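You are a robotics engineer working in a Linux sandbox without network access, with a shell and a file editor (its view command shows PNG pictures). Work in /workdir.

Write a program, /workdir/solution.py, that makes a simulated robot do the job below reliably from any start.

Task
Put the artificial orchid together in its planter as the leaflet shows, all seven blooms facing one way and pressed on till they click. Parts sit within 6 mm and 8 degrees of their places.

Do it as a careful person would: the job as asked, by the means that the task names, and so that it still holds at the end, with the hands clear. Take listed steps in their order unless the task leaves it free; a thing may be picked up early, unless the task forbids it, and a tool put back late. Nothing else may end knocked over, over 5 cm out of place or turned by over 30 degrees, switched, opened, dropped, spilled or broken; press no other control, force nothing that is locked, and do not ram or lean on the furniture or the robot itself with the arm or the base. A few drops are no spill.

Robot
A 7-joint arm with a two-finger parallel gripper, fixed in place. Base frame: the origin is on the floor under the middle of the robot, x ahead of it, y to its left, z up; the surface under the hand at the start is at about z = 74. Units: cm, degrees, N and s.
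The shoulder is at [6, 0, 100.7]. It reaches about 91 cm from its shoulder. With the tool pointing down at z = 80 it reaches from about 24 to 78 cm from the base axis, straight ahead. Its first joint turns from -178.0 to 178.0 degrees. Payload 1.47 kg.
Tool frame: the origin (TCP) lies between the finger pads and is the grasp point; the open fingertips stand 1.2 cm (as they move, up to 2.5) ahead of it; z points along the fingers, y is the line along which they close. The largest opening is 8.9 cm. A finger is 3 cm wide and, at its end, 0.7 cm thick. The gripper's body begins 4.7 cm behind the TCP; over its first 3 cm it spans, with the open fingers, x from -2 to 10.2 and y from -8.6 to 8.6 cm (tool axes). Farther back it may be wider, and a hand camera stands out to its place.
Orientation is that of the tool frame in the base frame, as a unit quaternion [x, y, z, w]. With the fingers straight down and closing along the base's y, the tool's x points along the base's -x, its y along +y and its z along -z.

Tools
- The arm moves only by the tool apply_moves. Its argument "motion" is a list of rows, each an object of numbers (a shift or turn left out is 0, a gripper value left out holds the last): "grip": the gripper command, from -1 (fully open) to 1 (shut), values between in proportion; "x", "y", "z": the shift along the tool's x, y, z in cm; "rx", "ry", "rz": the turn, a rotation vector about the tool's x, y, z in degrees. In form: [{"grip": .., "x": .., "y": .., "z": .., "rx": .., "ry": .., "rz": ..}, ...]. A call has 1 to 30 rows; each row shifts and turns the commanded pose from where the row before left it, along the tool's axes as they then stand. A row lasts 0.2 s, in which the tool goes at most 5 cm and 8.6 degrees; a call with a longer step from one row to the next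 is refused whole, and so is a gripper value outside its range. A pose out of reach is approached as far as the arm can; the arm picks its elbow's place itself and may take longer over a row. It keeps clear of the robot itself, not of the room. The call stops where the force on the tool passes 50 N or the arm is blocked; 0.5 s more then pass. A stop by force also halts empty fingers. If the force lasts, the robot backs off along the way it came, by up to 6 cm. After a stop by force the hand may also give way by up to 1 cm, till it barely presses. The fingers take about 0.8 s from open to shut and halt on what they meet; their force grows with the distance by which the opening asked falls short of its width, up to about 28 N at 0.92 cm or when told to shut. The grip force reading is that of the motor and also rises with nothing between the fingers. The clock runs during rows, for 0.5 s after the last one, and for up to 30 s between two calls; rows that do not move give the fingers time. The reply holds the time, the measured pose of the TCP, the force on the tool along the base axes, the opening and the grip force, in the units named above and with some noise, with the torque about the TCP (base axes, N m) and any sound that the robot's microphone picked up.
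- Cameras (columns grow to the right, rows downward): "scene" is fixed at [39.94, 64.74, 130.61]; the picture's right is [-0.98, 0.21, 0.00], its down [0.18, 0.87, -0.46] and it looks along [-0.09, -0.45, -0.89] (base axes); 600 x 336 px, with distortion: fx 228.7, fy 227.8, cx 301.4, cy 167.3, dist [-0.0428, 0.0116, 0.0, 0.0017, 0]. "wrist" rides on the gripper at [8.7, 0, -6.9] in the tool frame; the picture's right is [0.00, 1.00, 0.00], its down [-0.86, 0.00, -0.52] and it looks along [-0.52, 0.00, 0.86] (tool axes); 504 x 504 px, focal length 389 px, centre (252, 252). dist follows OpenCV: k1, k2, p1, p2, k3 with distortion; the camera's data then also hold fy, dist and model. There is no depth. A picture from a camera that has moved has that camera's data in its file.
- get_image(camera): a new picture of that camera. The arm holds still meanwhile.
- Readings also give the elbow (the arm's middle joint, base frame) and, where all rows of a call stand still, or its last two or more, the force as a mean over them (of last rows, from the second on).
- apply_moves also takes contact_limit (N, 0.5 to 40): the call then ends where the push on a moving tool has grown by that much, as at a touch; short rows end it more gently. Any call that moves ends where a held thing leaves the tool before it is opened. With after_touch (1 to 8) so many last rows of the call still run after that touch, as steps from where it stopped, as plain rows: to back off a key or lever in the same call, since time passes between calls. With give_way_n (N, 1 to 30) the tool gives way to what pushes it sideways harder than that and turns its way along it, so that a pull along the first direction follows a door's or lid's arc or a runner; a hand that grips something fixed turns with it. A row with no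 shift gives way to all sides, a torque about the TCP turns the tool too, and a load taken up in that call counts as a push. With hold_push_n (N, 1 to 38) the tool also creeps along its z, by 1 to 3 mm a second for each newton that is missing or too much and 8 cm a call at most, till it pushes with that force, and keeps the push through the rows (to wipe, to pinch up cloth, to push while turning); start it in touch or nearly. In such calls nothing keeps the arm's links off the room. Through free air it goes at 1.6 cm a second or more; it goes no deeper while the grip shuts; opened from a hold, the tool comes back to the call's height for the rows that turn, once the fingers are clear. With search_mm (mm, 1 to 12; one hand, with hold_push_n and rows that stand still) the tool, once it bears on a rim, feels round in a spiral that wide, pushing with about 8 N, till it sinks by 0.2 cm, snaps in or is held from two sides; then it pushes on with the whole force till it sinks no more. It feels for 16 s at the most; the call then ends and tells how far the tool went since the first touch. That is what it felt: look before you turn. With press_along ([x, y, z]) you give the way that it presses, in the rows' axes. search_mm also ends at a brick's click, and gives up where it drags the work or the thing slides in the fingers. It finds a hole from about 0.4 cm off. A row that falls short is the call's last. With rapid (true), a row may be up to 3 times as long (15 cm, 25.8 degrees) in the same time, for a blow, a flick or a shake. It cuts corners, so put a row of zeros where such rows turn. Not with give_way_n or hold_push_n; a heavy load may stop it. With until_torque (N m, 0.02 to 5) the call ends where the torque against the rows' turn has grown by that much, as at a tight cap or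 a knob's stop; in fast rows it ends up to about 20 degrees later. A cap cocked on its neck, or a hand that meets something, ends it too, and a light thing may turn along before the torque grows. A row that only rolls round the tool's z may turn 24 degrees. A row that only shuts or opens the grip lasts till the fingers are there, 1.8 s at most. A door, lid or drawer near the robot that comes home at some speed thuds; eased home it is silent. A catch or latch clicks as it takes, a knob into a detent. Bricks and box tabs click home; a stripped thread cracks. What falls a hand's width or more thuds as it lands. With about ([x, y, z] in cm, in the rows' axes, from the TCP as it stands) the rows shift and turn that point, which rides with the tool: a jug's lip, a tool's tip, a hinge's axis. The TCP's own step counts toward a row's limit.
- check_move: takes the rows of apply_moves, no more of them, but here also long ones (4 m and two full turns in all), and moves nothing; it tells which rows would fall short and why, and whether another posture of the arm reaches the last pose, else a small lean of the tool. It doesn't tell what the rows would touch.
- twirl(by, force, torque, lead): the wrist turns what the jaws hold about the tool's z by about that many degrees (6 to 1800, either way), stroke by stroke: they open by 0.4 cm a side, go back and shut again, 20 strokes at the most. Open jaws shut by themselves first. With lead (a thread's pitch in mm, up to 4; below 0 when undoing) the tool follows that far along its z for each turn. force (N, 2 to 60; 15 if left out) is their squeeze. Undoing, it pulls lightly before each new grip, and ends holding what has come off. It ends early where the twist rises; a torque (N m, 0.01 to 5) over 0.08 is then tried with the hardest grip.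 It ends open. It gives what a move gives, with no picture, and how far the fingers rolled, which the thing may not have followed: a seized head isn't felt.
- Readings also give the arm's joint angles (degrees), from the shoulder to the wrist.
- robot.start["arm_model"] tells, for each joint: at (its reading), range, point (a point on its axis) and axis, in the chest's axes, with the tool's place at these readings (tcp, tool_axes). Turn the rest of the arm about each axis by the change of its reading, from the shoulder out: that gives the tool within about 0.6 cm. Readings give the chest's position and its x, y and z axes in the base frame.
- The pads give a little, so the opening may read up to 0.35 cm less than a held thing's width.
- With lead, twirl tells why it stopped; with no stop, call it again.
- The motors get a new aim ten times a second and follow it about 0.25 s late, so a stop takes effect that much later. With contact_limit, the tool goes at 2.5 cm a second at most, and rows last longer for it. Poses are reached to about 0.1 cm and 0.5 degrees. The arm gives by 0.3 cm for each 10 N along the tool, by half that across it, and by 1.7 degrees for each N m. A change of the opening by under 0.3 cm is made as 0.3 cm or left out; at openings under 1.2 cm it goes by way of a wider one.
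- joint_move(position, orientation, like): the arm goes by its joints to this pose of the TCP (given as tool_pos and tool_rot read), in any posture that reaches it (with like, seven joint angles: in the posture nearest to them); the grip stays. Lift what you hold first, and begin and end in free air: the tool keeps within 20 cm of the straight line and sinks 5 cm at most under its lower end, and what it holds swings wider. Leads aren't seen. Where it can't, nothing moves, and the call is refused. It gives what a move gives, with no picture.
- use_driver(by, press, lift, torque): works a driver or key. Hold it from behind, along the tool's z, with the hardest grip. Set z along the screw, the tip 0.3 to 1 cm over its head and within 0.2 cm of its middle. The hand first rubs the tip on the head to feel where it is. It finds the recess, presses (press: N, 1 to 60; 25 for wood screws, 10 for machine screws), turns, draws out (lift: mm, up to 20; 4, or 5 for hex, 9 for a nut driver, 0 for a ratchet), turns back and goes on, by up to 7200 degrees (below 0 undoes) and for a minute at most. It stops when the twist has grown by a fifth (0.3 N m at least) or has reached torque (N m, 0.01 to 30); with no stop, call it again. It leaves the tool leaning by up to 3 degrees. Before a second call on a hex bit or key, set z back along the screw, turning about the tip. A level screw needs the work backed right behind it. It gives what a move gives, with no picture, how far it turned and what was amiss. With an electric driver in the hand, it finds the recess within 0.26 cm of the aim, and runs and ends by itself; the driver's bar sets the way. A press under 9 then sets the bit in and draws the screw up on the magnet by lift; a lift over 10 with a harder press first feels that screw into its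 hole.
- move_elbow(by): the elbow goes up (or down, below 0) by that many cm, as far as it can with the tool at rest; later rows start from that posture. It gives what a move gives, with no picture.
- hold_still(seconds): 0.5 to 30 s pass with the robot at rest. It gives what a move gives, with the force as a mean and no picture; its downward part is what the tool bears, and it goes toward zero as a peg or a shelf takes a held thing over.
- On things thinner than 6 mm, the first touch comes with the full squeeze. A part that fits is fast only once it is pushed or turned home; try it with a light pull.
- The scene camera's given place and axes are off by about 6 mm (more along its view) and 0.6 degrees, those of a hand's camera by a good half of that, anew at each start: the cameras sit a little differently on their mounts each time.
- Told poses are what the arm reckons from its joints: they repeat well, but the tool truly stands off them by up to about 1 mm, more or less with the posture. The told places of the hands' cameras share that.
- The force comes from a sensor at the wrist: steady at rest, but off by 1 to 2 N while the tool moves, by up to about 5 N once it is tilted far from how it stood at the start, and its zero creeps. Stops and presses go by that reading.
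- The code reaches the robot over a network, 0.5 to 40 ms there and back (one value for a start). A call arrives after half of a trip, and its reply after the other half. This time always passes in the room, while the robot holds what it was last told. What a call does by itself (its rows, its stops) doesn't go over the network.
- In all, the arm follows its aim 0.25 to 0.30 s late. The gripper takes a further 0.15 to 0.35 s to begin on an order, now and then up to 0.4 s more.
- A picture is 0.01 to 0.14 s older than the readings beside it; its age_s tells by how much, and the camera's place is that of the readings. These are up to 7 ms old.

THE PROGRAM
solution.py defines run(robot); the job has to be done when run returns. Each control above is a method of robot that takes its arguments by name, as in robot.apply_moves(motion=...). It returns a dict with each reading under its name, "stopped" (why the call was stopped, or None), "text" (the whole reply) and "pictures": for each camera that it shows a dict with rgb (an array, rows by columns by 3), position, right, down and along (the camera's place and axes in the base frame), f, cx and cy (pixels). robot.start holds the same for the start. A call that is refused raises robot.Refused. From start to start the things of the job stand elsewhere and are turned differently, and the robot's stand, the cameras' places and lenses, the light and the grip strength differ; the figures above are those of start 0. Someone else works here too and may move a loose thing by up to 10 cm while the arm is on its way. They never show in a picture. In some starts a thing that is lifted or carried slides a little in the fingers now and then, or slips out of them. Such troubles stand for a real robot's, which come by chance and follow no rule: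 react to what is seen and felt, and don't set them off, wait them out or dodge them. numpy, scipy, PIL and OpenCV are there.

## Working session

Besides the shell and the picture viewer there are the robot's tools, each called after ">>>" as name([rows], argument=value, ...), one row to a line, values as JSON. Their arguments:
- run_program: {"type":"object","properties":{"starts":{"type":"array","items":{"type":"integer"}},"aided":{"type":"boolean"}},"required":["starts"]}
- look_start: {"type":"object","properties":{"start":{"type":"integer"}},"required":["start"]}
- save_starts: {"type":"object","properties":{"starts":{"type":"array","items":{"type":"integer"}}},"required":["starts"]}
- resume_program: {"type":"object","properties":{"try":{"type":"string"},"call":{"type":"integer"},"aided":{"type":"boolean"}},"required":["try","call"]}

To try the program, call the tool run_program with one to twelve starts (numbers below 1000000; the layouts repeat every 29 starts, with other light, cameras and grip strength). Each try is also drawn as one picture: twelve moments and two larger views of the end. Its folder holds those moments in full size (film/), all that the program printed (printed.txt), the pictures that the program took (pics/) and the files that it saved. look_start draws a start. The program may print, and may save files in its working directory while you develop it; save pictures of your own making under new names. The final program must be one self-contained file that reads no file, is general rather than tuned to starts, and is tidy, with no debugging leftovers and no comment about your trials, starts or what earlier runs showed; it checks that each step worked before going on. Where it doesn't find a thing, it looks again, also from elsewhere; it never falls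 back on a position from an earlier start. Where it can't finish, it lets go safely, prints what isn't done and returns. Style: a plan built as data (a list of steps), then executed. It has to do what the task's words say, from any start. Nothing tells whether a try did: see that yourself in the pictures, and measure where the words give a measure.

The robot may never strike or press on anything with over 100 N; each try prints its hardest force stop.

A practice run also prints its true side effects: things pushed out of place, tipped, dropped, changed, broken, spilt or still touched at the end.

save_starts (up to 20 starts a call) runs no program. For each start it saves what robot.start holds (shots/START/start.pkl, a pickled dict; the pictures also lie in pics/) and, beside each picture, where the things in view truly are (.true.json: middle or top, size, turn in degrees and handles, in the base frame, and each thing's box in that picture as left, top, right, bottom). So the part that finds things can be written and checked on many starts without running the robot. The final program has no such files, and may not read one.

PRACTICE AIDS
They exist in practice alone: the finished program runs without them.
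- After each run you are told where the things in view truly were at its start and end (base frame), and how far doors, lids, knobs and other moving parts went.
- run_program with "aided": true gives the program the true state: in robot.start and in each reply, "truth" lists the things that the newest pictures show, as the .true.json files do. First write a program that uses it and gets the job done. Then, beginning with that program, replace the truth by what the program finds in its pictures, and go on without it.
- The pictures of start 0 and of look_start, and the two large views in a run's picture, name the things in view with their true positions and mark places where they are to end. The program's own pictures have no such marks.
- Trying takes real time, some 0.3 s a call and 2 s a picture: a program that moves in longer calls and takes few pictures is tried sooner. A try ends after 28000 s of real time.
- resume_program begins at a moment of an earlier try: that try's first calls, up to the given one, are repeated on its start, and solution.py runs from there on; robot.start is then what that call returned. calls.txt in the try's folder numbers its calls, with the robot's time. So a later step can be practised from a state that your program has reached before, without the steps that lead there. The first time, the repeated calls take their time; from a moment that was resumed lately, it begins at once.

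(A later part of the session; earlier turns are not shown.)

```bash
cd /workdir && cat prog/g*.py prog/f*.py prog/b*.py
```

```text
# ---------------------------------------------------------------- keeping track of the things
STOCK = {'long leaf': 2, 'short leaf': 2, 'short spike': 1, 'tall spike': 1, 'bloom': 7}
COLOURS = {'leaf': 'green', 'spike': 'green', 'bloom': 'pink'}
SWEEP = ([(52, azimuth, 130, 55) for azimuth in (-48, -16, 16, 48, 80)]  # the eye's radius, azimuth and height; the
         + [(75, azimuth, 124, 67) for azimuth in (64, 32, 0, -32)])     # radius at which it looks at the table
UNKNOWN = Block((shift(75, 0, 88), (50, 120, 14)), (shift(0, 80, 88), (40, 50, 14)))
IN_HAND = (0.3, 0.1, 0.3, 4, 10, 4)
ASIDE = sorted(grid(*[np.arange(-1.6, 1.7, 0.8)] * 2), key=length)[1:]


def polar(radius, azimuth, z):
    return np.array([radius * cos(azimuth), radius * sin(azimuth), z])


def slipped(part, pivot, most):
    """Copies of a held part as it may lie after a slip between the pads, turned by so many degrees at most."""
    step = min(12, np.degrees(1.1 / length(apply(part.T, part.shape.hull) - pivot[:3, 3]).max()))
    slips = [turn(Y, step * n) for n in range(-int(most / step), int(most / step) + 1)]
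    if most:
        slips += [turn(axis, a) for axis in (X, Z) for a in (10, -10, 20, -20) if part.kind != 'bloom']
        slips += [shift(size * way) for way in (X, Z) for size in (0.8, -0.8, 1.6, -1.6)]
    return [part.at(pivot @ slip @ inverse(pivot) @ part.T) for slip in slips]


class Bench:
    """What is known of the things on the table, with the looks and moves that keep it true."""

    def __init__(self, robot):
        self.arm, self.camera = Arm(robot), Camera()
        self.things = [Thing('room', np.eye(4))]
        self.carried = None  # the transfer whose part is in the hand
        self.ground = None  # the edges of an area that is known to be table
        self.shunned = []  # poses at which a part could not be set down
        self.sweeps, self.calibrated = 0, False

    @property
    def held(self):
        return self.carried and self.carried.part

    def every(self, kind):
        return [thing for thing in self.things if thing.kind == kind]

    def the(self, kind):
        if not self.every(kind):
            raise Trouble(f'the {kind} is not to be seen')
        return self.every(kind)[0]

    def besides(self, *left_out):
        """The things on the table, but for these."""
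        return [thing for thing in self.things if thing not in left_out and thing is not self.held]

    def family(self, base):
        """A thing with all that sits on it."""
        return [base] + [thing for child in self.things if child.base is base for thing in self.family(child)]

    def inland(self, points):
        """How far the points lie within the area that is known to be table."""
        return -(points[..., :2] @ self.ground[:, :2].T + self.ground[:, 2]).max(-1)

    def relocate(self, thing, T):
        change = T @ inverse(thing.T)
        for member in self.family(thing.base if thing.kind == 'moss' and thing.base else thing):
            member.T = rigid(change @ member.T)

    def forget(self, thing):
        self.things = [other for other in self.things if other not in self.family(thing)]

    # ---- moving
    def space(self, things):
        load = self.held and apply(inverse(self.carried.grasp), self.held.shape.skin)
        return Space(things, self.arm.width, load)

    def go(self, tools, ways=(), margin=0.0, extra=()):
        """Takes the tool to whichever of the poses is easiest to get to. Tells whether there was one."""
        space, tools, options = self.space(self.besides() + list(extra)), np.array(tools), []
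        for tool in tools[space.tool_room(tools) > margin] if margin else tools:
            options += zip(*space.stances(tool, self.arm.joints, ways, keep=3, step=12.0 if margin else 4.0))
        for gap, (goal, _) in itertools.product((3.5, 1.8), sorted(options, key=lambda option: option[1])[:4]):
            path = space.route(self.arm.joints, goal, gap)
            arrived = path and all(self.arm.swing(posture) for posture in path)
            self.check_grip()
            if arrived:
                return True
        return False

    def move(self, *tools, **options):
        stopped = self.arm.move(*tools, **options)
        self.check_grip()
        return stopped

    def check_grip(self):
        """Raises Trouble if the part has left the hand."""
        if self.held:
            self.held.T = self.arm.tool @ inverse(self.carried.grasp)
            if self.arm.width < 0.08:
                part, self.carried = self.held, None
                self.forget(part)
                raise Trouble(f'the {part.kind} slipped out of the hand')

    # ---- looking
    def picture(self):
        self.arm.call('hold_still', seconds=0.5)
        self.check_grip()
        picture = self.arm.robot.get_image(camera='wrist')['pictures']['wrist']
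        view = View(self.camera, picture, self.arm.reading['tool_pos'], self.arm.width)
        if self.held:
            self.held.T = view.tool @ inverse(self.carried.grasp)
            view.load = [Thing(self.held.kind, self.held.T)]
        return view

    def look(self, point, count=2, distance=22, unlike=()):
        """Close views of a point, from sides that differ from each other and from those of the given views."""
        if not self.held:
            self.arm.set_hand(OPEN)
        views = []
        screens = [thing for thing in self.besides()
                   if thing.distance(point[None]) > 0.7 and length(thing.middle - point) > 0.1]
        for further, tilt in ((0, 25), (6, 25), (6, 45), (14, 25), (14, 45), (6, 60)):
            ways = np.array([polar(sin(tilt), azimuth, cos(tilt)) for azimuth in range(0, 360, 30)])
            lines = point + ways[:, None] * np.arange(1, distance, 0.5)[:, None]
            eyes = point + (distance + further) * ways[ball_room(screens, lines, np.zeros(lines.shape[1])) > 0.3]
            while len(views) < count:
                tools = [frame(point - eye, -Z, eye) @ turn(X, -6) @ inverse(MOUNT) for eye in eyes
                         if all(angle(eye - point, view.T[:3, 3] - point) > 28 for view in [*unlike, *views])]
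                if not tools or not self.go(tools, margin=3):
                    break
                views.append(self.picture())
        return views

    def track(self, thing, views, reaches=(0.6, 0.3, 0.15, 0.1), enough=0.5):
        """Corrects a thing's pose by the views. Tells whether they show it there; None if they can't."""
        others = self.besides(thing)
        spread = LEVEL if isinstance(thing.shape, Block) else SEATED if thing.seat else LYING
        pivot = shift(thing.middle) if spread is LYING else thing.nominal
        T, agree, count = fit(thing, views, others, spread, reaches, pivot, thing.nominal)
        for x, y in ASIDE if spread is LEVEL and count > 15 else ():
            if agree > 0.85:
                break
            moved = thing.nominal @ shift(x, y, 0)
            trial = fit(thing.at(moved), views, others, spread, reaches, moved)
            if trial[1] > max(0.8, agree + 0.12) and trial[2] > 30:
                T, agree, count = trial
        if count < 6:
            return None
        if agree < enough * (0.5 if thing.kind == 'bloom' else 1):
            return False if count > 15 else None
        self.relocate(thing, T)
        return True

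    def track_hold(self, view):
        """Finds how the part lies in the fingers now. Tells whether the view shows it."""
        part, others, view.load = self.held, self.besides(), []
        pivot = view.tool @ shift(0, 0, fingertip(self.arm.width) - 1)
        found = [fit(part, [view], others, (1e-3,) * 6, (0.1,), pivot)]
        doubt = (0.3 if part.failures else 0.9) / math.sqrt(max(30, found[0][2]))
        for T, most, enough in ((part.T, 0, 1 - doubt / 2), (part.T, 35, 0.55),
                                (view.tool @ inverse(self.carried.planned), 120, 0)):
            for guess in slipped(part.at(T), pivot, most):
                guess.T = fit(guess, [view], others, IN_HAND, (0.8, 0.5, 0.3), pivot)[0]
                found.append(fit(guess, [view], others, IN_HAND, (0.3, 0.15, 0.1), pivot))
            agree, count, moved = np.array([(agree, count, part.away(T)) for T, agree, count in found]).T
            scores = agree * np.minimum(1, count / (0.7 * count.max() + 1)) ** 0.4 * np.minimum(1, count / 25)
            scores -= np.interp(moved, (0, 0.6, 4, 20), (0, doubt, doubt, 0.45))
            if max(scores) > enough:
                break
        if max(scores) > 0.35:
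            part.T = found[np.argmax(scores)][0]
            self.carried.grasp = rigid(inverse(part.T) @ view.tool)
        self.carried.blind = part.sort == 'spike' and not Sight(view, part, []).visible(apply(part.T, [Z, 2.5 * Z]), 5).any()
        view.load = [Thing(part.kind, part.T)]
        return max(scores) > 0.35

    def examine(self, part):
        """Looks closely at a loose part. Unless it clearly lies as thought, other poses are tried too."""
        views, others = self.look(part.middle), self.besides(part)
        best = ranked([part.at(part.T)], views, others, (1.0, 0.6, 0.3, 0.15))[0]
        if views and best.score < 0.88:
            views += self.look(part.middle, 2, unlike=views)
            guesses = [best, *look_alikes(best), find_part([part.kind], views, others, part.middle)]
            best = ranked(list(filter(None, guesses)), views, others, (0.6, 0.3, 0.15))[0]
        if views and best.score < 0.55:
            self.forget(part)
            raise Trouble(f'the {part.kind} is not where it was')
        part.T, part.examined = best.T, True

    # ---- finding everything
    def sweep(self):
        """Views of the whole table; each sweep takes them from slightly other places."""
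        unknown = [] if self.calibrated else [Thing('unknown', np.eye(4), UNKNOWN)]
        if not self.held:
            self.arm.set_hand(OPEN)
        if not self.calibrated:
            self.move(raised(self.arm.tool, 117 - self.arm.tool[2, 3]), rest=0)
        aside, views = (0, 10, -10)[self.sweeps % 3], []
        for radius, azimuth, height, aim in SWEEP if self.arm.joints[0] < 16 else SWEEP[4::-1] + SWEEP[:4:-1]:
            eye, target = polar(radius, azimuth + aside, height), polar(aim, azimuth + aside, TABLE)
            tools = [frame(target - eye, X, eye) @ turn(Z, roll) @ inverse(MOUNT) for roll in range(0, 360, 45)]
            if self.go(tools, margin=2, extra=unknown):
                views.append(self.picture())
        self.sweeps += 1
        if len(views) < 3:
            raise Trouble('the arm cannot get a view of the table')
        return views

    def survey(self):
        """Looks over the whole table, and finds what has moved or is missing."""
        views = self.sweep()
        if not self.calibrated:
            self.start_afresh(views)
        else:
            self.recheck(views)
        self.find_blocks(views)
        self.find_in_racks(views)
        if not self.calibrated:
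            self.tune_camera(views)
        self.find_loose(views)
        for spot in self.hiding_places(views):
            if self.missing():
                near = self.look(spot, 2, 26)
                self.find_in_racks(views + near)
                self.find_loose(views + near, spot)
        if self.ground is None:
            covered = np.concatenate([apply(thing.T, thing.shape.hull) for thing in self.things[1:] if not thing.base])
            self.ground = ConvexHull(covered[:, :2]).equations

    def tune_camera(self, views):
        """Finds the camera's mount more closely, with near views of the moss."""
        planter, moss = self.the('planter'), self.the('moss')
        near = self.look(moss.place)
        self.track(moss, near, enough=0.25)
        calibrate(self.camera, [planter, moss], views + near, self.things)
        if not self.track(moss, near, enough=0.7):
            raise Trouble('the moss is not where it was')
        self.calibrated = moss.examined = True

    def start_afresh(self, views):
        self.things = self.every('room')
        self.camera.balance(views)
        for kind in ('planter', 'moss'):
            self.things += filter(None, [find_block(kind, views, self.things)])
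            self.the(kind)
            calibrate(self.camera, self.things[1:], views, self.things)

    def recheck(self, views):
        """Follows the blocks that have moved, and forgets the parts that are gone."""
        for thing in self.besides(self.the('room')):
            if isinstance(thing.shape, Block) and not thing.base and not self.track(thing, views):
                found = find_block(thing.kind, views, self.besides(*self.family(thing)))
                if found:
                    self.relocate(thing, min(found.T, found.T @ turn(Z, 180), key=lambda T: apart(T, thing.T)[1]))
        for thing in self.besides():
            if thing.kind == 'moss' and thing.base:
                self.track(thing, views)
            if isinstance(thing.shape, Part) and (not thing.base or thing.failures):
                if self.track(thing, views, (0.6, 0.3, 0.2), 0.35 if thing.seat else 0.55) is False:
                    self.forget(thing)

    def find_blocks(self, views):
        while True:
            found = [find_block(kind, views, self.besides()) for kind in PATTERNS if not self.every(kind)]
            if not any(found):
                return
            self.things.append(max(filter(None, found), key=lambda block: block.score))

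    def missing(self):
        return [kind for kind, count in STOCK.items() if len(self.every(kind)) < count]

    def find_in_racks(self, views):
        for rack in self.racks_of(self.missing()):
            flips = (0,) if rack.examined else (0, 180)
            for part in sorted(find_racked(rack, views, self.besides(), flips), key=lambda part: -part.score):
                if part.kind in self.missing():
                    self.things.append(part)
                    rack.examined = True

    def racks_of(self, kinds):
        return [thing for thing in self.things if any(kind in kinds for kind, _ in RACKS.get(thing.kind, ()))]

    def find_loose(self, views, only_near=None):
        for sort, colour in COLOURS.items():
            tried = []
            while len(tried) < 4:
                kinds = [kind for kind in self.missing() if kind.endswith(sort)]
                spots = [spot for spot in stray_spots(views, colour, self.besides()) if kinds
                         and all(length(spot - other) > 3 for other in tried)
                         and (only_near is None or length(spot - only_near) < 12)]
                if not spots:
                    break
                part = find_part(kinds, views, self.besides(), spots[0])
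                if part:
                    self.things.append(part)
                else:
                    tried.append(spots[0])

    def hiding_places(self, views):
        """The places that are worth a closer look for the missing parts."""
        colours = {COLOURS[kind.split()[-1]] for kind in self.missing()}
        return ([spot for colour in sorted(colours) for spot in stray_spots(views, colour, self.besides())[:3]]
                + [rack.place + 3 * Z for rack in self.racks_of(self.missing())])
# ---------------------------------------------------------------- moving the robot
class Arm:
    """Moves the robot and keeps its last reading."""

    def __init__(self, robot):
        self.robot, self.reading, self.grip, self.clicks = robot, robot.start, -1.0, 0

    @property
    def tool(self):
        return pose(Rotation.from_quat(self.reading['tool_rot']).as_matrix(), self.reading['tool_pos'])

    @property
    def joints(self):
        return np.array(self.reading['joint angles'], float)

    @property
    def width(self):
        return self.reading['gripper_width']

    @property
    def force(self):
        return np.array(self.reading['force'], float)

    def call(self, control, **arguments):
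        """Runs one control and tells why it stopped early, if it did."""
        self.reading = getattr(self.robot, control)(**arguments)
        self.clicks += bool(re.search('^heard.*(snap|click)', self.reading['text'], re.MULTILINE))
        return self.reading['stopped']

    def move(self, *goals, step=4.0, rest=1, **options):
        """Takes the tool through the poses in straight lines."""
        rows, here = [], self.tool
        for goal in goals:
            distance, twist = apart(here, goal)
            for T in between(here, goal, max(1, math.ceil(distance / step), math.ceil(twist / min(8, 8 * step)))):
                rows.append(dict(zip(('x', 'y', 'z', 'rx', 'ry', 'rz'), offset(here, T).tolist()), grip=self.grip))
                here = T
        rows += [{'grip': self.grip}] * rest
        for first in range(0, len(rows), 30):
            if self.call('apply_moves', motion=rows[first:first + 30], **options):
                break
        return self.reading['stopped']

    def set_hand(self, width):
        self.grip = float(np.clip(1 - 2 * width / OPEN, -1, 1))
        self.call('apply_moves', motion=[{'grip': self.grip}])

    def swing(self, goal):
        """Goes to a posture by the joints, in short stages. Tells whether the arm kept to them."""
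        start, done = self.joints, 0
        stage = 1 / math.ceil(np.abs(goal - start).max() / 45 + 1e-6)
        while done < 0.999:
            for share in (1, 1.4, 0.6, 1.8, 0.3):
                ahead = min(1, done + share * stage)
                q = start + ahead * (goal - start)
                T = tool_at(q)
                with contextlib.suppress(self.robot.Refused):
                    self.call('joint_move', position=T[:3, 3].tolist(), like=q.tolist(),
                              orientation=Rotation.from_matrix(T[:3, :3]).as_quat().tolist())
                    break
            else:
                return False
            if self.reading['stopped'] or np.abs(self.joints - q).max() > 15:
                return False
            done = ahead
        return True
# ---------------------------------------------------------------- the arm and the hand
SHOULDER = np.array([6.0, 0.0, 100.7])
LINKS = [(0, 0, 0), (0, -90, 0), (0, 90, 29.3), (5.25, 90, 0), (7.75, 90, 34.25), (0, 90, 0), (7.6, -90, 24.7)]
LIMITS = np.array([[-175, 175], [-116, 118], [-175, 175], [-3, 181], [-175, 175], [-95, 178], [-175, 175.0]])
ARM_BALLS = np.array([  # link, centre in its frame, radius
    (1, 0, 0, 7, 5.5), (1, 0, -8, 8, 4.5), (1, 0, -15, 7, 5), (1, 0, -15, 0, 5), (2, 0, 0, -8, 5), (2, 3, 0, -2, 5.8),
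    (3, 0, 0, 0, 5.8), (3, 0, 0, 7, 5), (3, 7, -6, 7, 4.5), (3, 7.75, -12, 3, 5), (4, 0, 0, -17, 4.4),
    (4, 0, 0, -11, 4.4), (4, 0, 5, -6, 4.2), (4, 0, 5, 0, 4.5), (4, 0, 0, -5, 4.2), (5, 0, 0, 0, 4.5),
    (6, 0, 0, -26.5, 4.4), (6, 0, 0, -22, 4.4), (6, 0, 0, -18, 4.2)])
BASE_BALLS = np.array([(6, 0, z, 6) for z in (78, 85, 92, 100)], float)
OPEN = 8.8


def link_frames(q):
    """Frames (n, 7, 4, 4) of the seven links for joint angles (n, 7); the last is the tool's."""
    q = np.radians(np.atleast_2d(q))
    q[:, 3] = np.pi - q[:, 3]
    T = np.tile(shift(SHOULDER), (len(q), 1, 1))
    frames = []
    for i, (a, alpha, d) in enumerate(LINKS):
        ca, sa, c, s = cos(alpha), sin(alpha), np.cos(q[:, i]), np.sin(q[:, i])
        A = np.zeros_like(T)
        A[:, 0, 0], A[:, 0, 1], A[:, 0, 3] = c, -s, a
        A[:, 1, 0], A[:, 1, 1], A[:, 1, 2], A[:, 1, 3] = s * ca, c * ca, -sa, -sa * d
        A[:, 2, 0], A[:, 2, 1], A[:, 2, 2], A[:, 2, 3] = s * sa, c * sa, ca, ca * d
        A[:, 3, 3] = 1
        T = T @ A
        frames.append(T)
    return np.stack(frames, 1)


def tool_at(q):
    return link_frames(q)[0, 6]


def jacobian(frames):
    """How the tool shifts (m) and turns (rad) with each joint (rad)."""
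    axes = frames[:, :, :3, 2] * np.array([1, 1, 1, -1, 1, 1, 1])[:, None]
    arms = (frames[:, 6:, :3, 3] - frames[:, :, :3, 3]) / 100
    return np.concatenate([np.cross(axes, arms), axes], 2).transpose(0, 2, 1)


def follow(q, way, step=2.0):
    """Postures (steps, n, 7) that the arm passes from each of q as the tool shifts along the vector way."""
    count = max(1, math.ceil(length(way) / step))
    passed = [np.atleast_2d(q)]
    start = link_frames(q)[:, 6]
    for i in range(1, count + 1):
        q = passed[-1]
        for _ in range(2):
            frames = link_frames(q)
            J, T = jacobian(frames), frames[:, 6]
            twist = np.cross(T[:, :3, :3], start[:, :3, :3], axis=1).sum(2) / 2
            miss = np.c_[(start[:, :3, 3] + way * i / count - T[:, :3, 3]) / 100, twist]
            Jt = J.transpose(0, 2, 1)
            q = q + np.degrees(Jt @ np.linalg.solve(J @ Jt + 1e-5 * np.eye(6), miss[..., None]))[..., 0]
        passed.append(q)
    return np.array(passed)


def postures(T, step=6.0):
    """All joint angles within the limits that put the tool at T, with the last joint on a grid."""
    q7 = np.radians(np.arange(-171, 171.1, step))
    x6 = np.outer(np.cos(q7), T[:3, 0]) - np.outer(np.sin(q7), T[:3, 1])
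    z6 = np.cross(x6, T[:3, 2])
    reach = T[:3, 3] - 24.7 * T[:3, 2] - 7.6 * x6 - SHOULDER
    upper, fore = math.hypot(29.3, 5.25), math.hypot(34.25, 7.75)
    cos_elbow = (upper ** 2 + fore ** 2 - length(reach) ** 2) / (2 * upper * fore)
    q4 = np.arccos(np.clip(cos_elbow, -1, 1)) - math.atan2(5.25, 29.3) - math.atan2(7.75, 34.25)
    # In the arm's plane (out, up) the wrist lies towards w, and the forearm's axis points along f.
    f = np.stack([np.sin(q4), -np.cos(q4)], 1)
    w = unit(np.array([5.25, 29.3]) + 34.25 * f + 7.75 * np.stack([np.cos(q4), np.sin(q4)], 1))
    f_along, f_across = dots(f, w), f[:, 0] * w[:, 1] - f[:, 1] * w[:, 0]
    u = unit(reach)
    side = z6 - dots(z6, u)[:, None] * u
    # The plane swivels about u till the forearm's axis is square to the sixth joint's.
    cos_swivel = -f_along * dots(z6, u) / (f_across * length(side) + 1e-12)
    ok = (np.abs(cos_elbow) < 1) & (np.abs(cos_swivel) <= 1)
    q7, x6, z6, q4, w, u, side, cos_swivel, f_along, f_across = (
        a[ok] for a in (q7, x6, z6, q4, w, u, unit(side), cos_swivel, f_along, f_across))
    found = []
    for sign in (1, -1):
        v = cos_swivel[:, None] * side + sign * np.sqrt(1 - cos_swivel ** 2)[:, None] * np.cross(u, side)
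        x3, z3 = w[:, :1] * u + w[:, 1:] * v, w[:, 1:] * u - w[:, :1] * v
        z5 = f_along[:, None] * u + f_across[:, None] * v
        x4 = np.cos(q4)[:, None] * x3 + np.sin(q4)[:, None] * z3
        x5 = np.cross(z5, z6)
        q5 = np.arctan2(dots(np.cross(x4, x5), z5), dots(x4, x5))
        q6 = np.arctan2(dots(np.cross(x5, x6), z6), dots(x5, x6))
        for flip in (1, -1):
            q1 = np.arctan2(flip * z3[:, 1], flip * z3[:, 0])
            q2 = flip * np.arccos(np.clip(z3[:, 2], -1, 1))
            x2 = np.stack([np.cos(q1) * np.cos(q2), np.sin(q1) * np.cos(q2), -np.sin(q2)], 1)
            q3 = np.arctan2(dots(np.cross(x2, x3), z3), dots(x2, x3))
            found.append(np.degrees(np.stack([q1, q2, q3, np.pi - q4, q5, q6, q7], 1)))
    q = np.concatenate(found)
    return q[limit_room(q) > 0]


def stretch(tools):
    """The least distance from shoulder to wrist for each of the tool poses."""
    way = tools[:, :3, 3] - 24.7 * tools[:, :3, 2] - SHOULDER
    return np.hypot(dots(way, tools[:, :3, 2]), length(np.cross(way, tools[:, :3, 2])) - 7.6)


def limit_room(q):
    return np.minimum(q - LIMITS[:, 0], LIMITS[:, 1] - q).min(-1)


def awkwardness(q):
    """A cost for postures that are twisted, have a low elbow, or are near a joint's limit or a singularity."""
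    frames = link_frames(q)
    ease = np.linalg.svd(jacobian(frames) * np.array([1, 1, 1, .3, .3, .3])[:, None], compute_uv=False)[:, -1]
    twist = np.maximum(0, np.abs(np.atleast_2d(q)[:, [2, 4]]) - (50, 80)).sum(1)
    return (4 * np.maximum(0, 124 - frames[:, 3, 2, 3]) + 4 * np.maximum(0, 20 - limit_room(q))
            + 3000 * np.maximum(0, 0.05 - ease) + twist)


def fingertip(width):
    """How far the fingertips stand ahead of the TCP."""
    return math.sqrt(5.5 ** 2 - (width / 2 - 0.9) ** 2) - 2.99


@functools.lru_cache(None)
def hand_balls(width, fine=False):
    """Balls (x, y, z, radius) that fill the hand, in the tool frame."""
    if fine:
        finger = [grid(np.linspace(-1.15, 1.15, 6), [0.35], np.linspace(-3.65, -0.35, 8), [0.35]),
                  grid(np.linspace(-1.35, 1.35, 7), [0.15, 0.55], [-0.15], [0.15]),
                  grid([-0.45, 0.45], [1.0], np.linspace(-3.7, -1.45, 4), [0.52])]
    else:
        finger = [grid([-0.8, 0.8], [0.5], [-0.7, -2.0, -3.2], [1.05])]
    finger += [grid([-0.65, 0.65], [0.95], [-4.6], [0.98]), grid([-0.6, 0.6], [1.8], [-5.4], [1.1]),
               grid([-0.6, 0.6], [2.65], [-6.2], [1.5]), grid([-0.7, 0.7], [2.6], [-7.6], [1.4]), [(0, 0.6, -6.2, 1)]]
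    finger = np.concatenate(finger) + (0, width / 2, fingertip(width), 0)
    body = [grid([0], [-3, 0, 3], [-7], [2.6]), grid([0], [-1.8, 1.8], [-10.5], [3.7]),
            [(0, 0, -14, 4.4), (-4, 0, -9.6, 2.3), (-4, 0, -11, 2.3)],
            [(9.2, 0, -8.2, 2.3), (7, 0, -9.9, 1.4), (5, 0, -11.4, 1.4)]]
    return np.concatenate([finger, finger * (1, -1, 1, 1)] + body)
```

```bash
cd /workdir && cat src/log.py; cat tmp/drop.py; cat tmp/sum.py
```

```text
import pickle, time, traceback, sys
_L={'pics':[],'depth':0,'job':None,'on':0};_F=open('log.txt','w')
def note(*a):
    j=_L['job'];print('%6.1f'%(j.arm.reading['time_s'] if j else 0),' '*_L['depth'],*a,file=_F,flush=True)
def _d(x):
    if isinstance(x,Thing): return x.kind+str(x.place.round(1).tolist()).replace(' ','')
    if isinstance(x,Seat): return 'seat:'+x.base.kind+str(x.local[:3,3].round(1).tolist()).replace(' ','')+'%.0f'%yaw_of(x.local)
    if isinstance(x,Transfer): return f"<{_d(x.part)} {x.family.name}{offset(np.eye(4),x.family.skew)[3]:.0f} lean {angle((x.part.T@x.grasp)[:3,2],-Z):.0f}/{angle((x.seat.T@x.grasp)[:3,2],-Z):.0f} {_d(x.seat)} cost {x.cost:.0f}>"
    if isinstance(x,(list,tuple)): return '[%d]'%len(x)
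    if isinstance(x,np.ndarray): return str(x[:3,3].round(1)) if x.shape==(4,4) else ''
    if isinstance(x,View): return ''
    return str(x)
def _state():
    j=_L['job'];return (j.camera.mount,j.camera.gain,[(t.kind,t.T.copy()) for t in j.things])
def _wrap(cls,name,quiet=False):
    f=getattr(cls,name,None)
    if f is None: return
    def g(s,*a,**k):
        _L['job']=s;t0=time.process_time()
        if not quiet: note(name,*map(_d,a))
        _L['depth']+=1
        try: r=f(s,*a,**k)
        except Trouble as e:
            if not getattr(e,'told',0): note('TROUBLE',e);e.told=1
            raise
        finally: _L['depth']-=1
        dt=time.process_time()-t0
        if quiet==1 or (quiet==2 and not r): note(name,*map(_d,a),'->',_d(r),'(%.0fs)'%dt if dt>2 else '')
        return r
    setattr(cls,name,g)
_fit=fit
def fit(thing,views,others,*a,**k):
    r=_fit(thing,views,others,*a,**k)
    if _L['on']: _L['fits'].append((round(float(r[1]),2),int(r[2])))
    return r
def _wrapfit(name):
    f=getattr(Bench,name)
    def g(s,*a,**k):
        t=s.held if name=='track_hold' else a[0];T=t.T.copy();_L['on']=1;_L['fits']=[]
        try: r=f(s,*a,**k)
        finally: _L['on']=0
        F=_L['fits'];note(' #%d'%(len(_L['pics'])-1),name,t.kind,r,F[0] if len(F)==1 else (F[0],max(F[1:]),len(F)),(t.place-T[:3,3]).round(2),offset(T,t.T)[3:].round(1),_err(t))
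        if _L['pics']: _L['pics'][-1][3]=_state();_L['pics'][-1][6]=_dump(s)
        return r
    setattr(Bench,name,g)
_NAME={'stone planter':'planter','moss block':'moss','leaf block':'leaf rack','spike block':'spike rack','bloom peg block':'bloom rack','short flower spike':'short spike','tall flower spike':'tall spike','orchid bloom':'bloom'}
def _err(t):
    c=apply(t.T,(t.shape.hull.min(0)+t.shape.hull.max(0))/2)
    D=[c-x['centre'] for x in _L.get('truth') or () if isinstance(x,dict) and _NAME.get(x['name'],x['name'])==t.kind]
    return 'err '+str(min(D,key=length).round(1)) if D else ''
_feel=Job.feel_for_hole
def _feel2(s,*a):
    t=s.arm.reading['time_s'];_feel(s,*a);note('  feel %.0fs'%(s.arm.reading['time_s']-t),[l.split(': ',1)[1][:40] for l in s.arm.reading['text'].split('\n') if l.startswith(('the tool went','stopped'))])
Job.feel_for_hole=_feel2
_rel=Job.release
def _rel2(s,seat): note('  SEATED',s.held.kind,s.carried.family.name,seat.base.kind,offset(seat.T,s.held.T).round(2));return _rel(s,seat)
Job.release=_rel2
_wrapfit('track');_wrapfit('track_hold')
for n in ('survey','examine','pick','place','release','make_room','click_on','press_cap','gauge','fit_parts','inspect','lay_down','give_up'): _wrap(Job,n)
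for n in ('plan','plan_over_rack','plan_over_table','choose','push_home','better_place'): _wrap(Job,n,1)
for n in ('go',): _wrap(Job,n,2)
_pic=Bench.picture
def _picture(s):
    _L['job']=s;v=_pic(s);p=_L['last']
    _L['pics'].append([sys._getframe(1).f_code.co_name,{k:x for k,x in p.items() if k!='rgb'},{k:x for k,x in s.arm.reading.items() if k not in ('pictures','truth')},_state(),_L.get('truth'),_L['calls'],_dump(s)])
    return v
Bench.picture=_picture
_move=Bench.move
def _mv(s,*T,**k):
    r=_move(s,*T,**k)
    if k.get('contact_limit') and (k['contact_limit']!=5 or r) or k.get('rest')==2:
        note('  move',k.get('contact_limit',''),'left',(T[-1][:3,3]-s.arm.tool[:3,3]).round(2),'F',s.arm.force,'w',s.arm.width,'STOP' if r else '')
    return r
Bench.move=_mv
class _Robot:
    def __init__(s,r): s.r=r;s.start=r.start;s.Refused=r.Refused;_L['calls']=0
    def __getattr__(s,n):
        def g(**k):
            try: r=getattr(s.r,n)(**k)
            except s.r.Refused as e: note('REFUSED',n,str(e)[:30],np.round(k.get('like',0)));raise
            _L['calls']+=1
            if n=='get_image': _L['last']=r['pictures'][k['camera']];_L['truth']=r.get('truth')
            else:
                x=[l[:160] for l in r['text'].split('\n') if l.startswith('heard')]
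                if x or (r['stopped'] and not k.get('contact_limit')): note('  !!',n,'call',_L['calls'],r['stopped'],x,'F',r['force'],'w',r['gripper_width'])
                if n=='apply_moves' and len(k['motion'])==1 and k['motion'][0]=={'grip':1.0}: note('  shut w',r['gripper_width'],'F',r['force'])
            return r
        return g
_run=run
PLAN=[(getattr(Job,f.__name__),*a) for f,*a in PLAN]
def run(robot):
    try: _run(_Robot(robot))
    except Exception: note(traceback.format_exc());print(traceback.format_exc()[-400:])
    finally:
        note('END cpu %.0f'%time.process_time(),[(t.kind,t.base.kind) for t in _L['job'].things if t.base and t.base.kind not in RACKS].__len__())
        pickle.dump(_L['pics'],open('pics.pkl','wb'))
def _mkthing(kind): return Thing(kind,None)
def _mkfam(kind,i): return grasps_of(kind)[i]
class _P(pickle.Pickler):
    def persistent_id(s,o):
        if isinstance(o,(Block,Part)): return ('s',[k for k,v in SHAPES.items() if v is o][0])
        if isinstance(o,Grasps): return ('g',)+[(k,i) for k in list(STOCK)+['moss'] if k==_L['job'].carried.part.kind for i,f in enumerate(grasps_of(k)) if f is o][0]
        if isinstance(o,type) and o in (Thing,Seat,Transfer,Camera): return ('c',o.__name__)
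    def reducer_override(s,o):
        if isinstance(o,(Thing,Seat,Transfer,Camera)): return (object.__new__,(type(o),),dict(o.__dict__))
        return NotImplemented
class _U(pickle.Unpickler):
    def persistent_load(s,p): return SHAPES[p[1]] if p[0]=='s' else globals()[p[1]] if p[0]=='c' else grasps_of(p[1])[p[2]]
import io
def _dump(j):
    b=io.BytesIO();_P(b).dump(({k:v for k,v in j.__dict__.items() if k!='arm'},j.arm.grip));return b.getvalue()
def restore(j,run,i):
    import glob
    d,g=_U(io.BytesIO(pickle.load(open(sorted(glob.glob('/workdir/runs/%s*'%run))[-1]+'/pics.pkl','rb'))[i][6])).load()
    j.__dict__.update(d);j.arm.grip=g;_L['job']=j;return j
def restore_old(j,run,i,fam):
    import glob
    n,p,r,(m,g,th),tr,call=pickle.load(open(sorted(glob.glob('/workdir/runs/%s*'%run))[-1]+'/pics.pkl','rb'))[i][:6]
    j.camera.mount,j.camera.gain=m,g;j.things=[Thing(k,T) for k,T in th];j.sweeps=j.calibrated=1;j.arm.grip=1.;_L['job']=j
    t=min([t for t in j.things if isinstance(t.shape,Part) or t.kind=="moss"],key=lambda t:length(t.middle-j.arm.tool[:3,3]))
    j.carried=Transfer(t,grasps_of(t.kind)[fam],inverse(t.T)@j.arm.tool,None,0);return j
def say(j,tag):
    r=j.arm.reading;print(f"{tag}: t={r['time_s']} F={r['force']} w={r['gripper_width']}",
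        [l[:260] for l in r['text'].split('\n') if not l.startswith(('time_s','tool_','force','wrist_t','gripper_w','grasp_f','joint ang','elbow','chest','joints allow','mean force'))] or '')

ROUNDS=16
_D={'armed':0,'n':0,'rng':None,'last':None}
_place=Job.place
def _place2(s,seat):
    if _D['rng'] is None: _D['rng']=np.random.default_rng(int(s.the('planter').place[0]*3)+SEED)
    k=s.held.kind;key=(k,seat.base.kind,len(s.fitted(k,seat.base.kind)))
    if seat.base.kind not in RACKS and _D['n']<MOST and key!=_D['last'] and _D['rng'].random()<DROP.get(s.held.sort,0):
        _D['last']=key;_D['n']+=1;_D['armed']=1
    return _place(s,seat)
Job.place=_place2
_route=Space.route
def _route2(s,start,goal,gap):
    p=_route(s,start,goal,gap)
    if p and _D['armed']:
        j=_L['job'];Q=np.array([start]+p);d=np.r_[0,np.cumsum(np.abs(np.diff(Q,axis=0)).max(1))];u=d[-1]*min(1,_D['rng'].uniform(0.05,1.15));_D['armed']=0
        for q in Q[1:][d[1:]<u]: j.arm.swing(q)
        j.arm.swing(np.array([np.interp(u,d,c) for c in Q.T])+1e-3)
        note('!! DROP call 0',j.held.kind,j.arm.tool[:3,3].round(0))
        j.arm.set_hand(j.carried.family.width+2.5);j.arm.call('hold_still',seconds=1);j.arm.set_hand(0);j.check_grip()
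        note('!! call 0 NOT DROPPED');return _route(s,j.arm.joints,goal,gap)
    return p
Space.route=_route2
import sys,glob,re
# compact per-placement summary; with a second argument only the unusual lines
brief=len(sys.argv)>2
for d in sorted(glob.glob('/workdir/runs/%s*'%sys.argv[1])):
    print('==',d.split('/')[-1]);cur=''
    def flush():
        global cur
        if cur and (not brief or re.search(r'[!<R]|\{(?!snap)|S\(0\.[4-9]|\d\d°|[5-9]°|c[3-9]\d\d|room',cur) or cur.count(' t')>1+cur.startswith(' ')+('tall' in cur[:12])): print(cur)
        cur=''
    for l in open(d+'/log.txt'):
        t=l[:6].strip();b=l[6:].strip()
        m=re.match(r'pick <(.*?)\[.*?\] ([\w-]+) lean (\S+) seat:(.*?)\[.* cost (\d+)',b)
        if m: flush();cur=f"{float(t):.0f} {m[1]} {m[2]} {m[3]}>{m[4]} c{m[5]}:"
        elif b.startswith('shut w'): cur+=' w'+b.split()[2]
        elif re.match(r'move [2-3]',b): cur+=' t'+re.findall(r'-?\d+\.\d*',b.split('left')[1].split(']')[0])[2]
        elif b.startswith('feel'): cur+=' f'+b.split()[1]+'('+re.findall(r'-?\d+\.\d+',b.split(']')[0]+' 0.0')[-2]+(')' if 'sank' in b else ' '+b.split("', '")[-1][:14]+')' if "', '" in b else ' none)') if 'feel 0s' not in b and re.findall(r'\[-?\d',b) else ' f?'
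        elif b.startswith('SEATED'): V=list(map(float,b[b.index('[')+1:-1].split()));cur+=' S(%.2f %.2f %.0f°)'%((V[0]**2+V[1]**2)**.5,V[2],sum(x*x for x in V[3:])**.5)
        elif b.startswith('TROUBLE'): cur+=' !%s@%.0f'%(b[8:],float(t));flush()
        elif b.startswith('!!') and 'it sank' in b: pass
        elif b.startswith('!!'): cur+=' {'+re.sub(r'.*call \d+ ','',b)[:60].split(' F [')[0].replace("None ['heard: ",'').replace("']",'')+'}'
        elif b.startswith('REFUSED'): cur+=' R'
        elif re.search(r'#\d+ track.* False',b): cur+=' <'+re.sub(r' ?track| False','',b.split('[')[0]).strip()+'>'
        elif b.startswith('END') or 'Error' in l: flush();print(l.strip()[:150])
```

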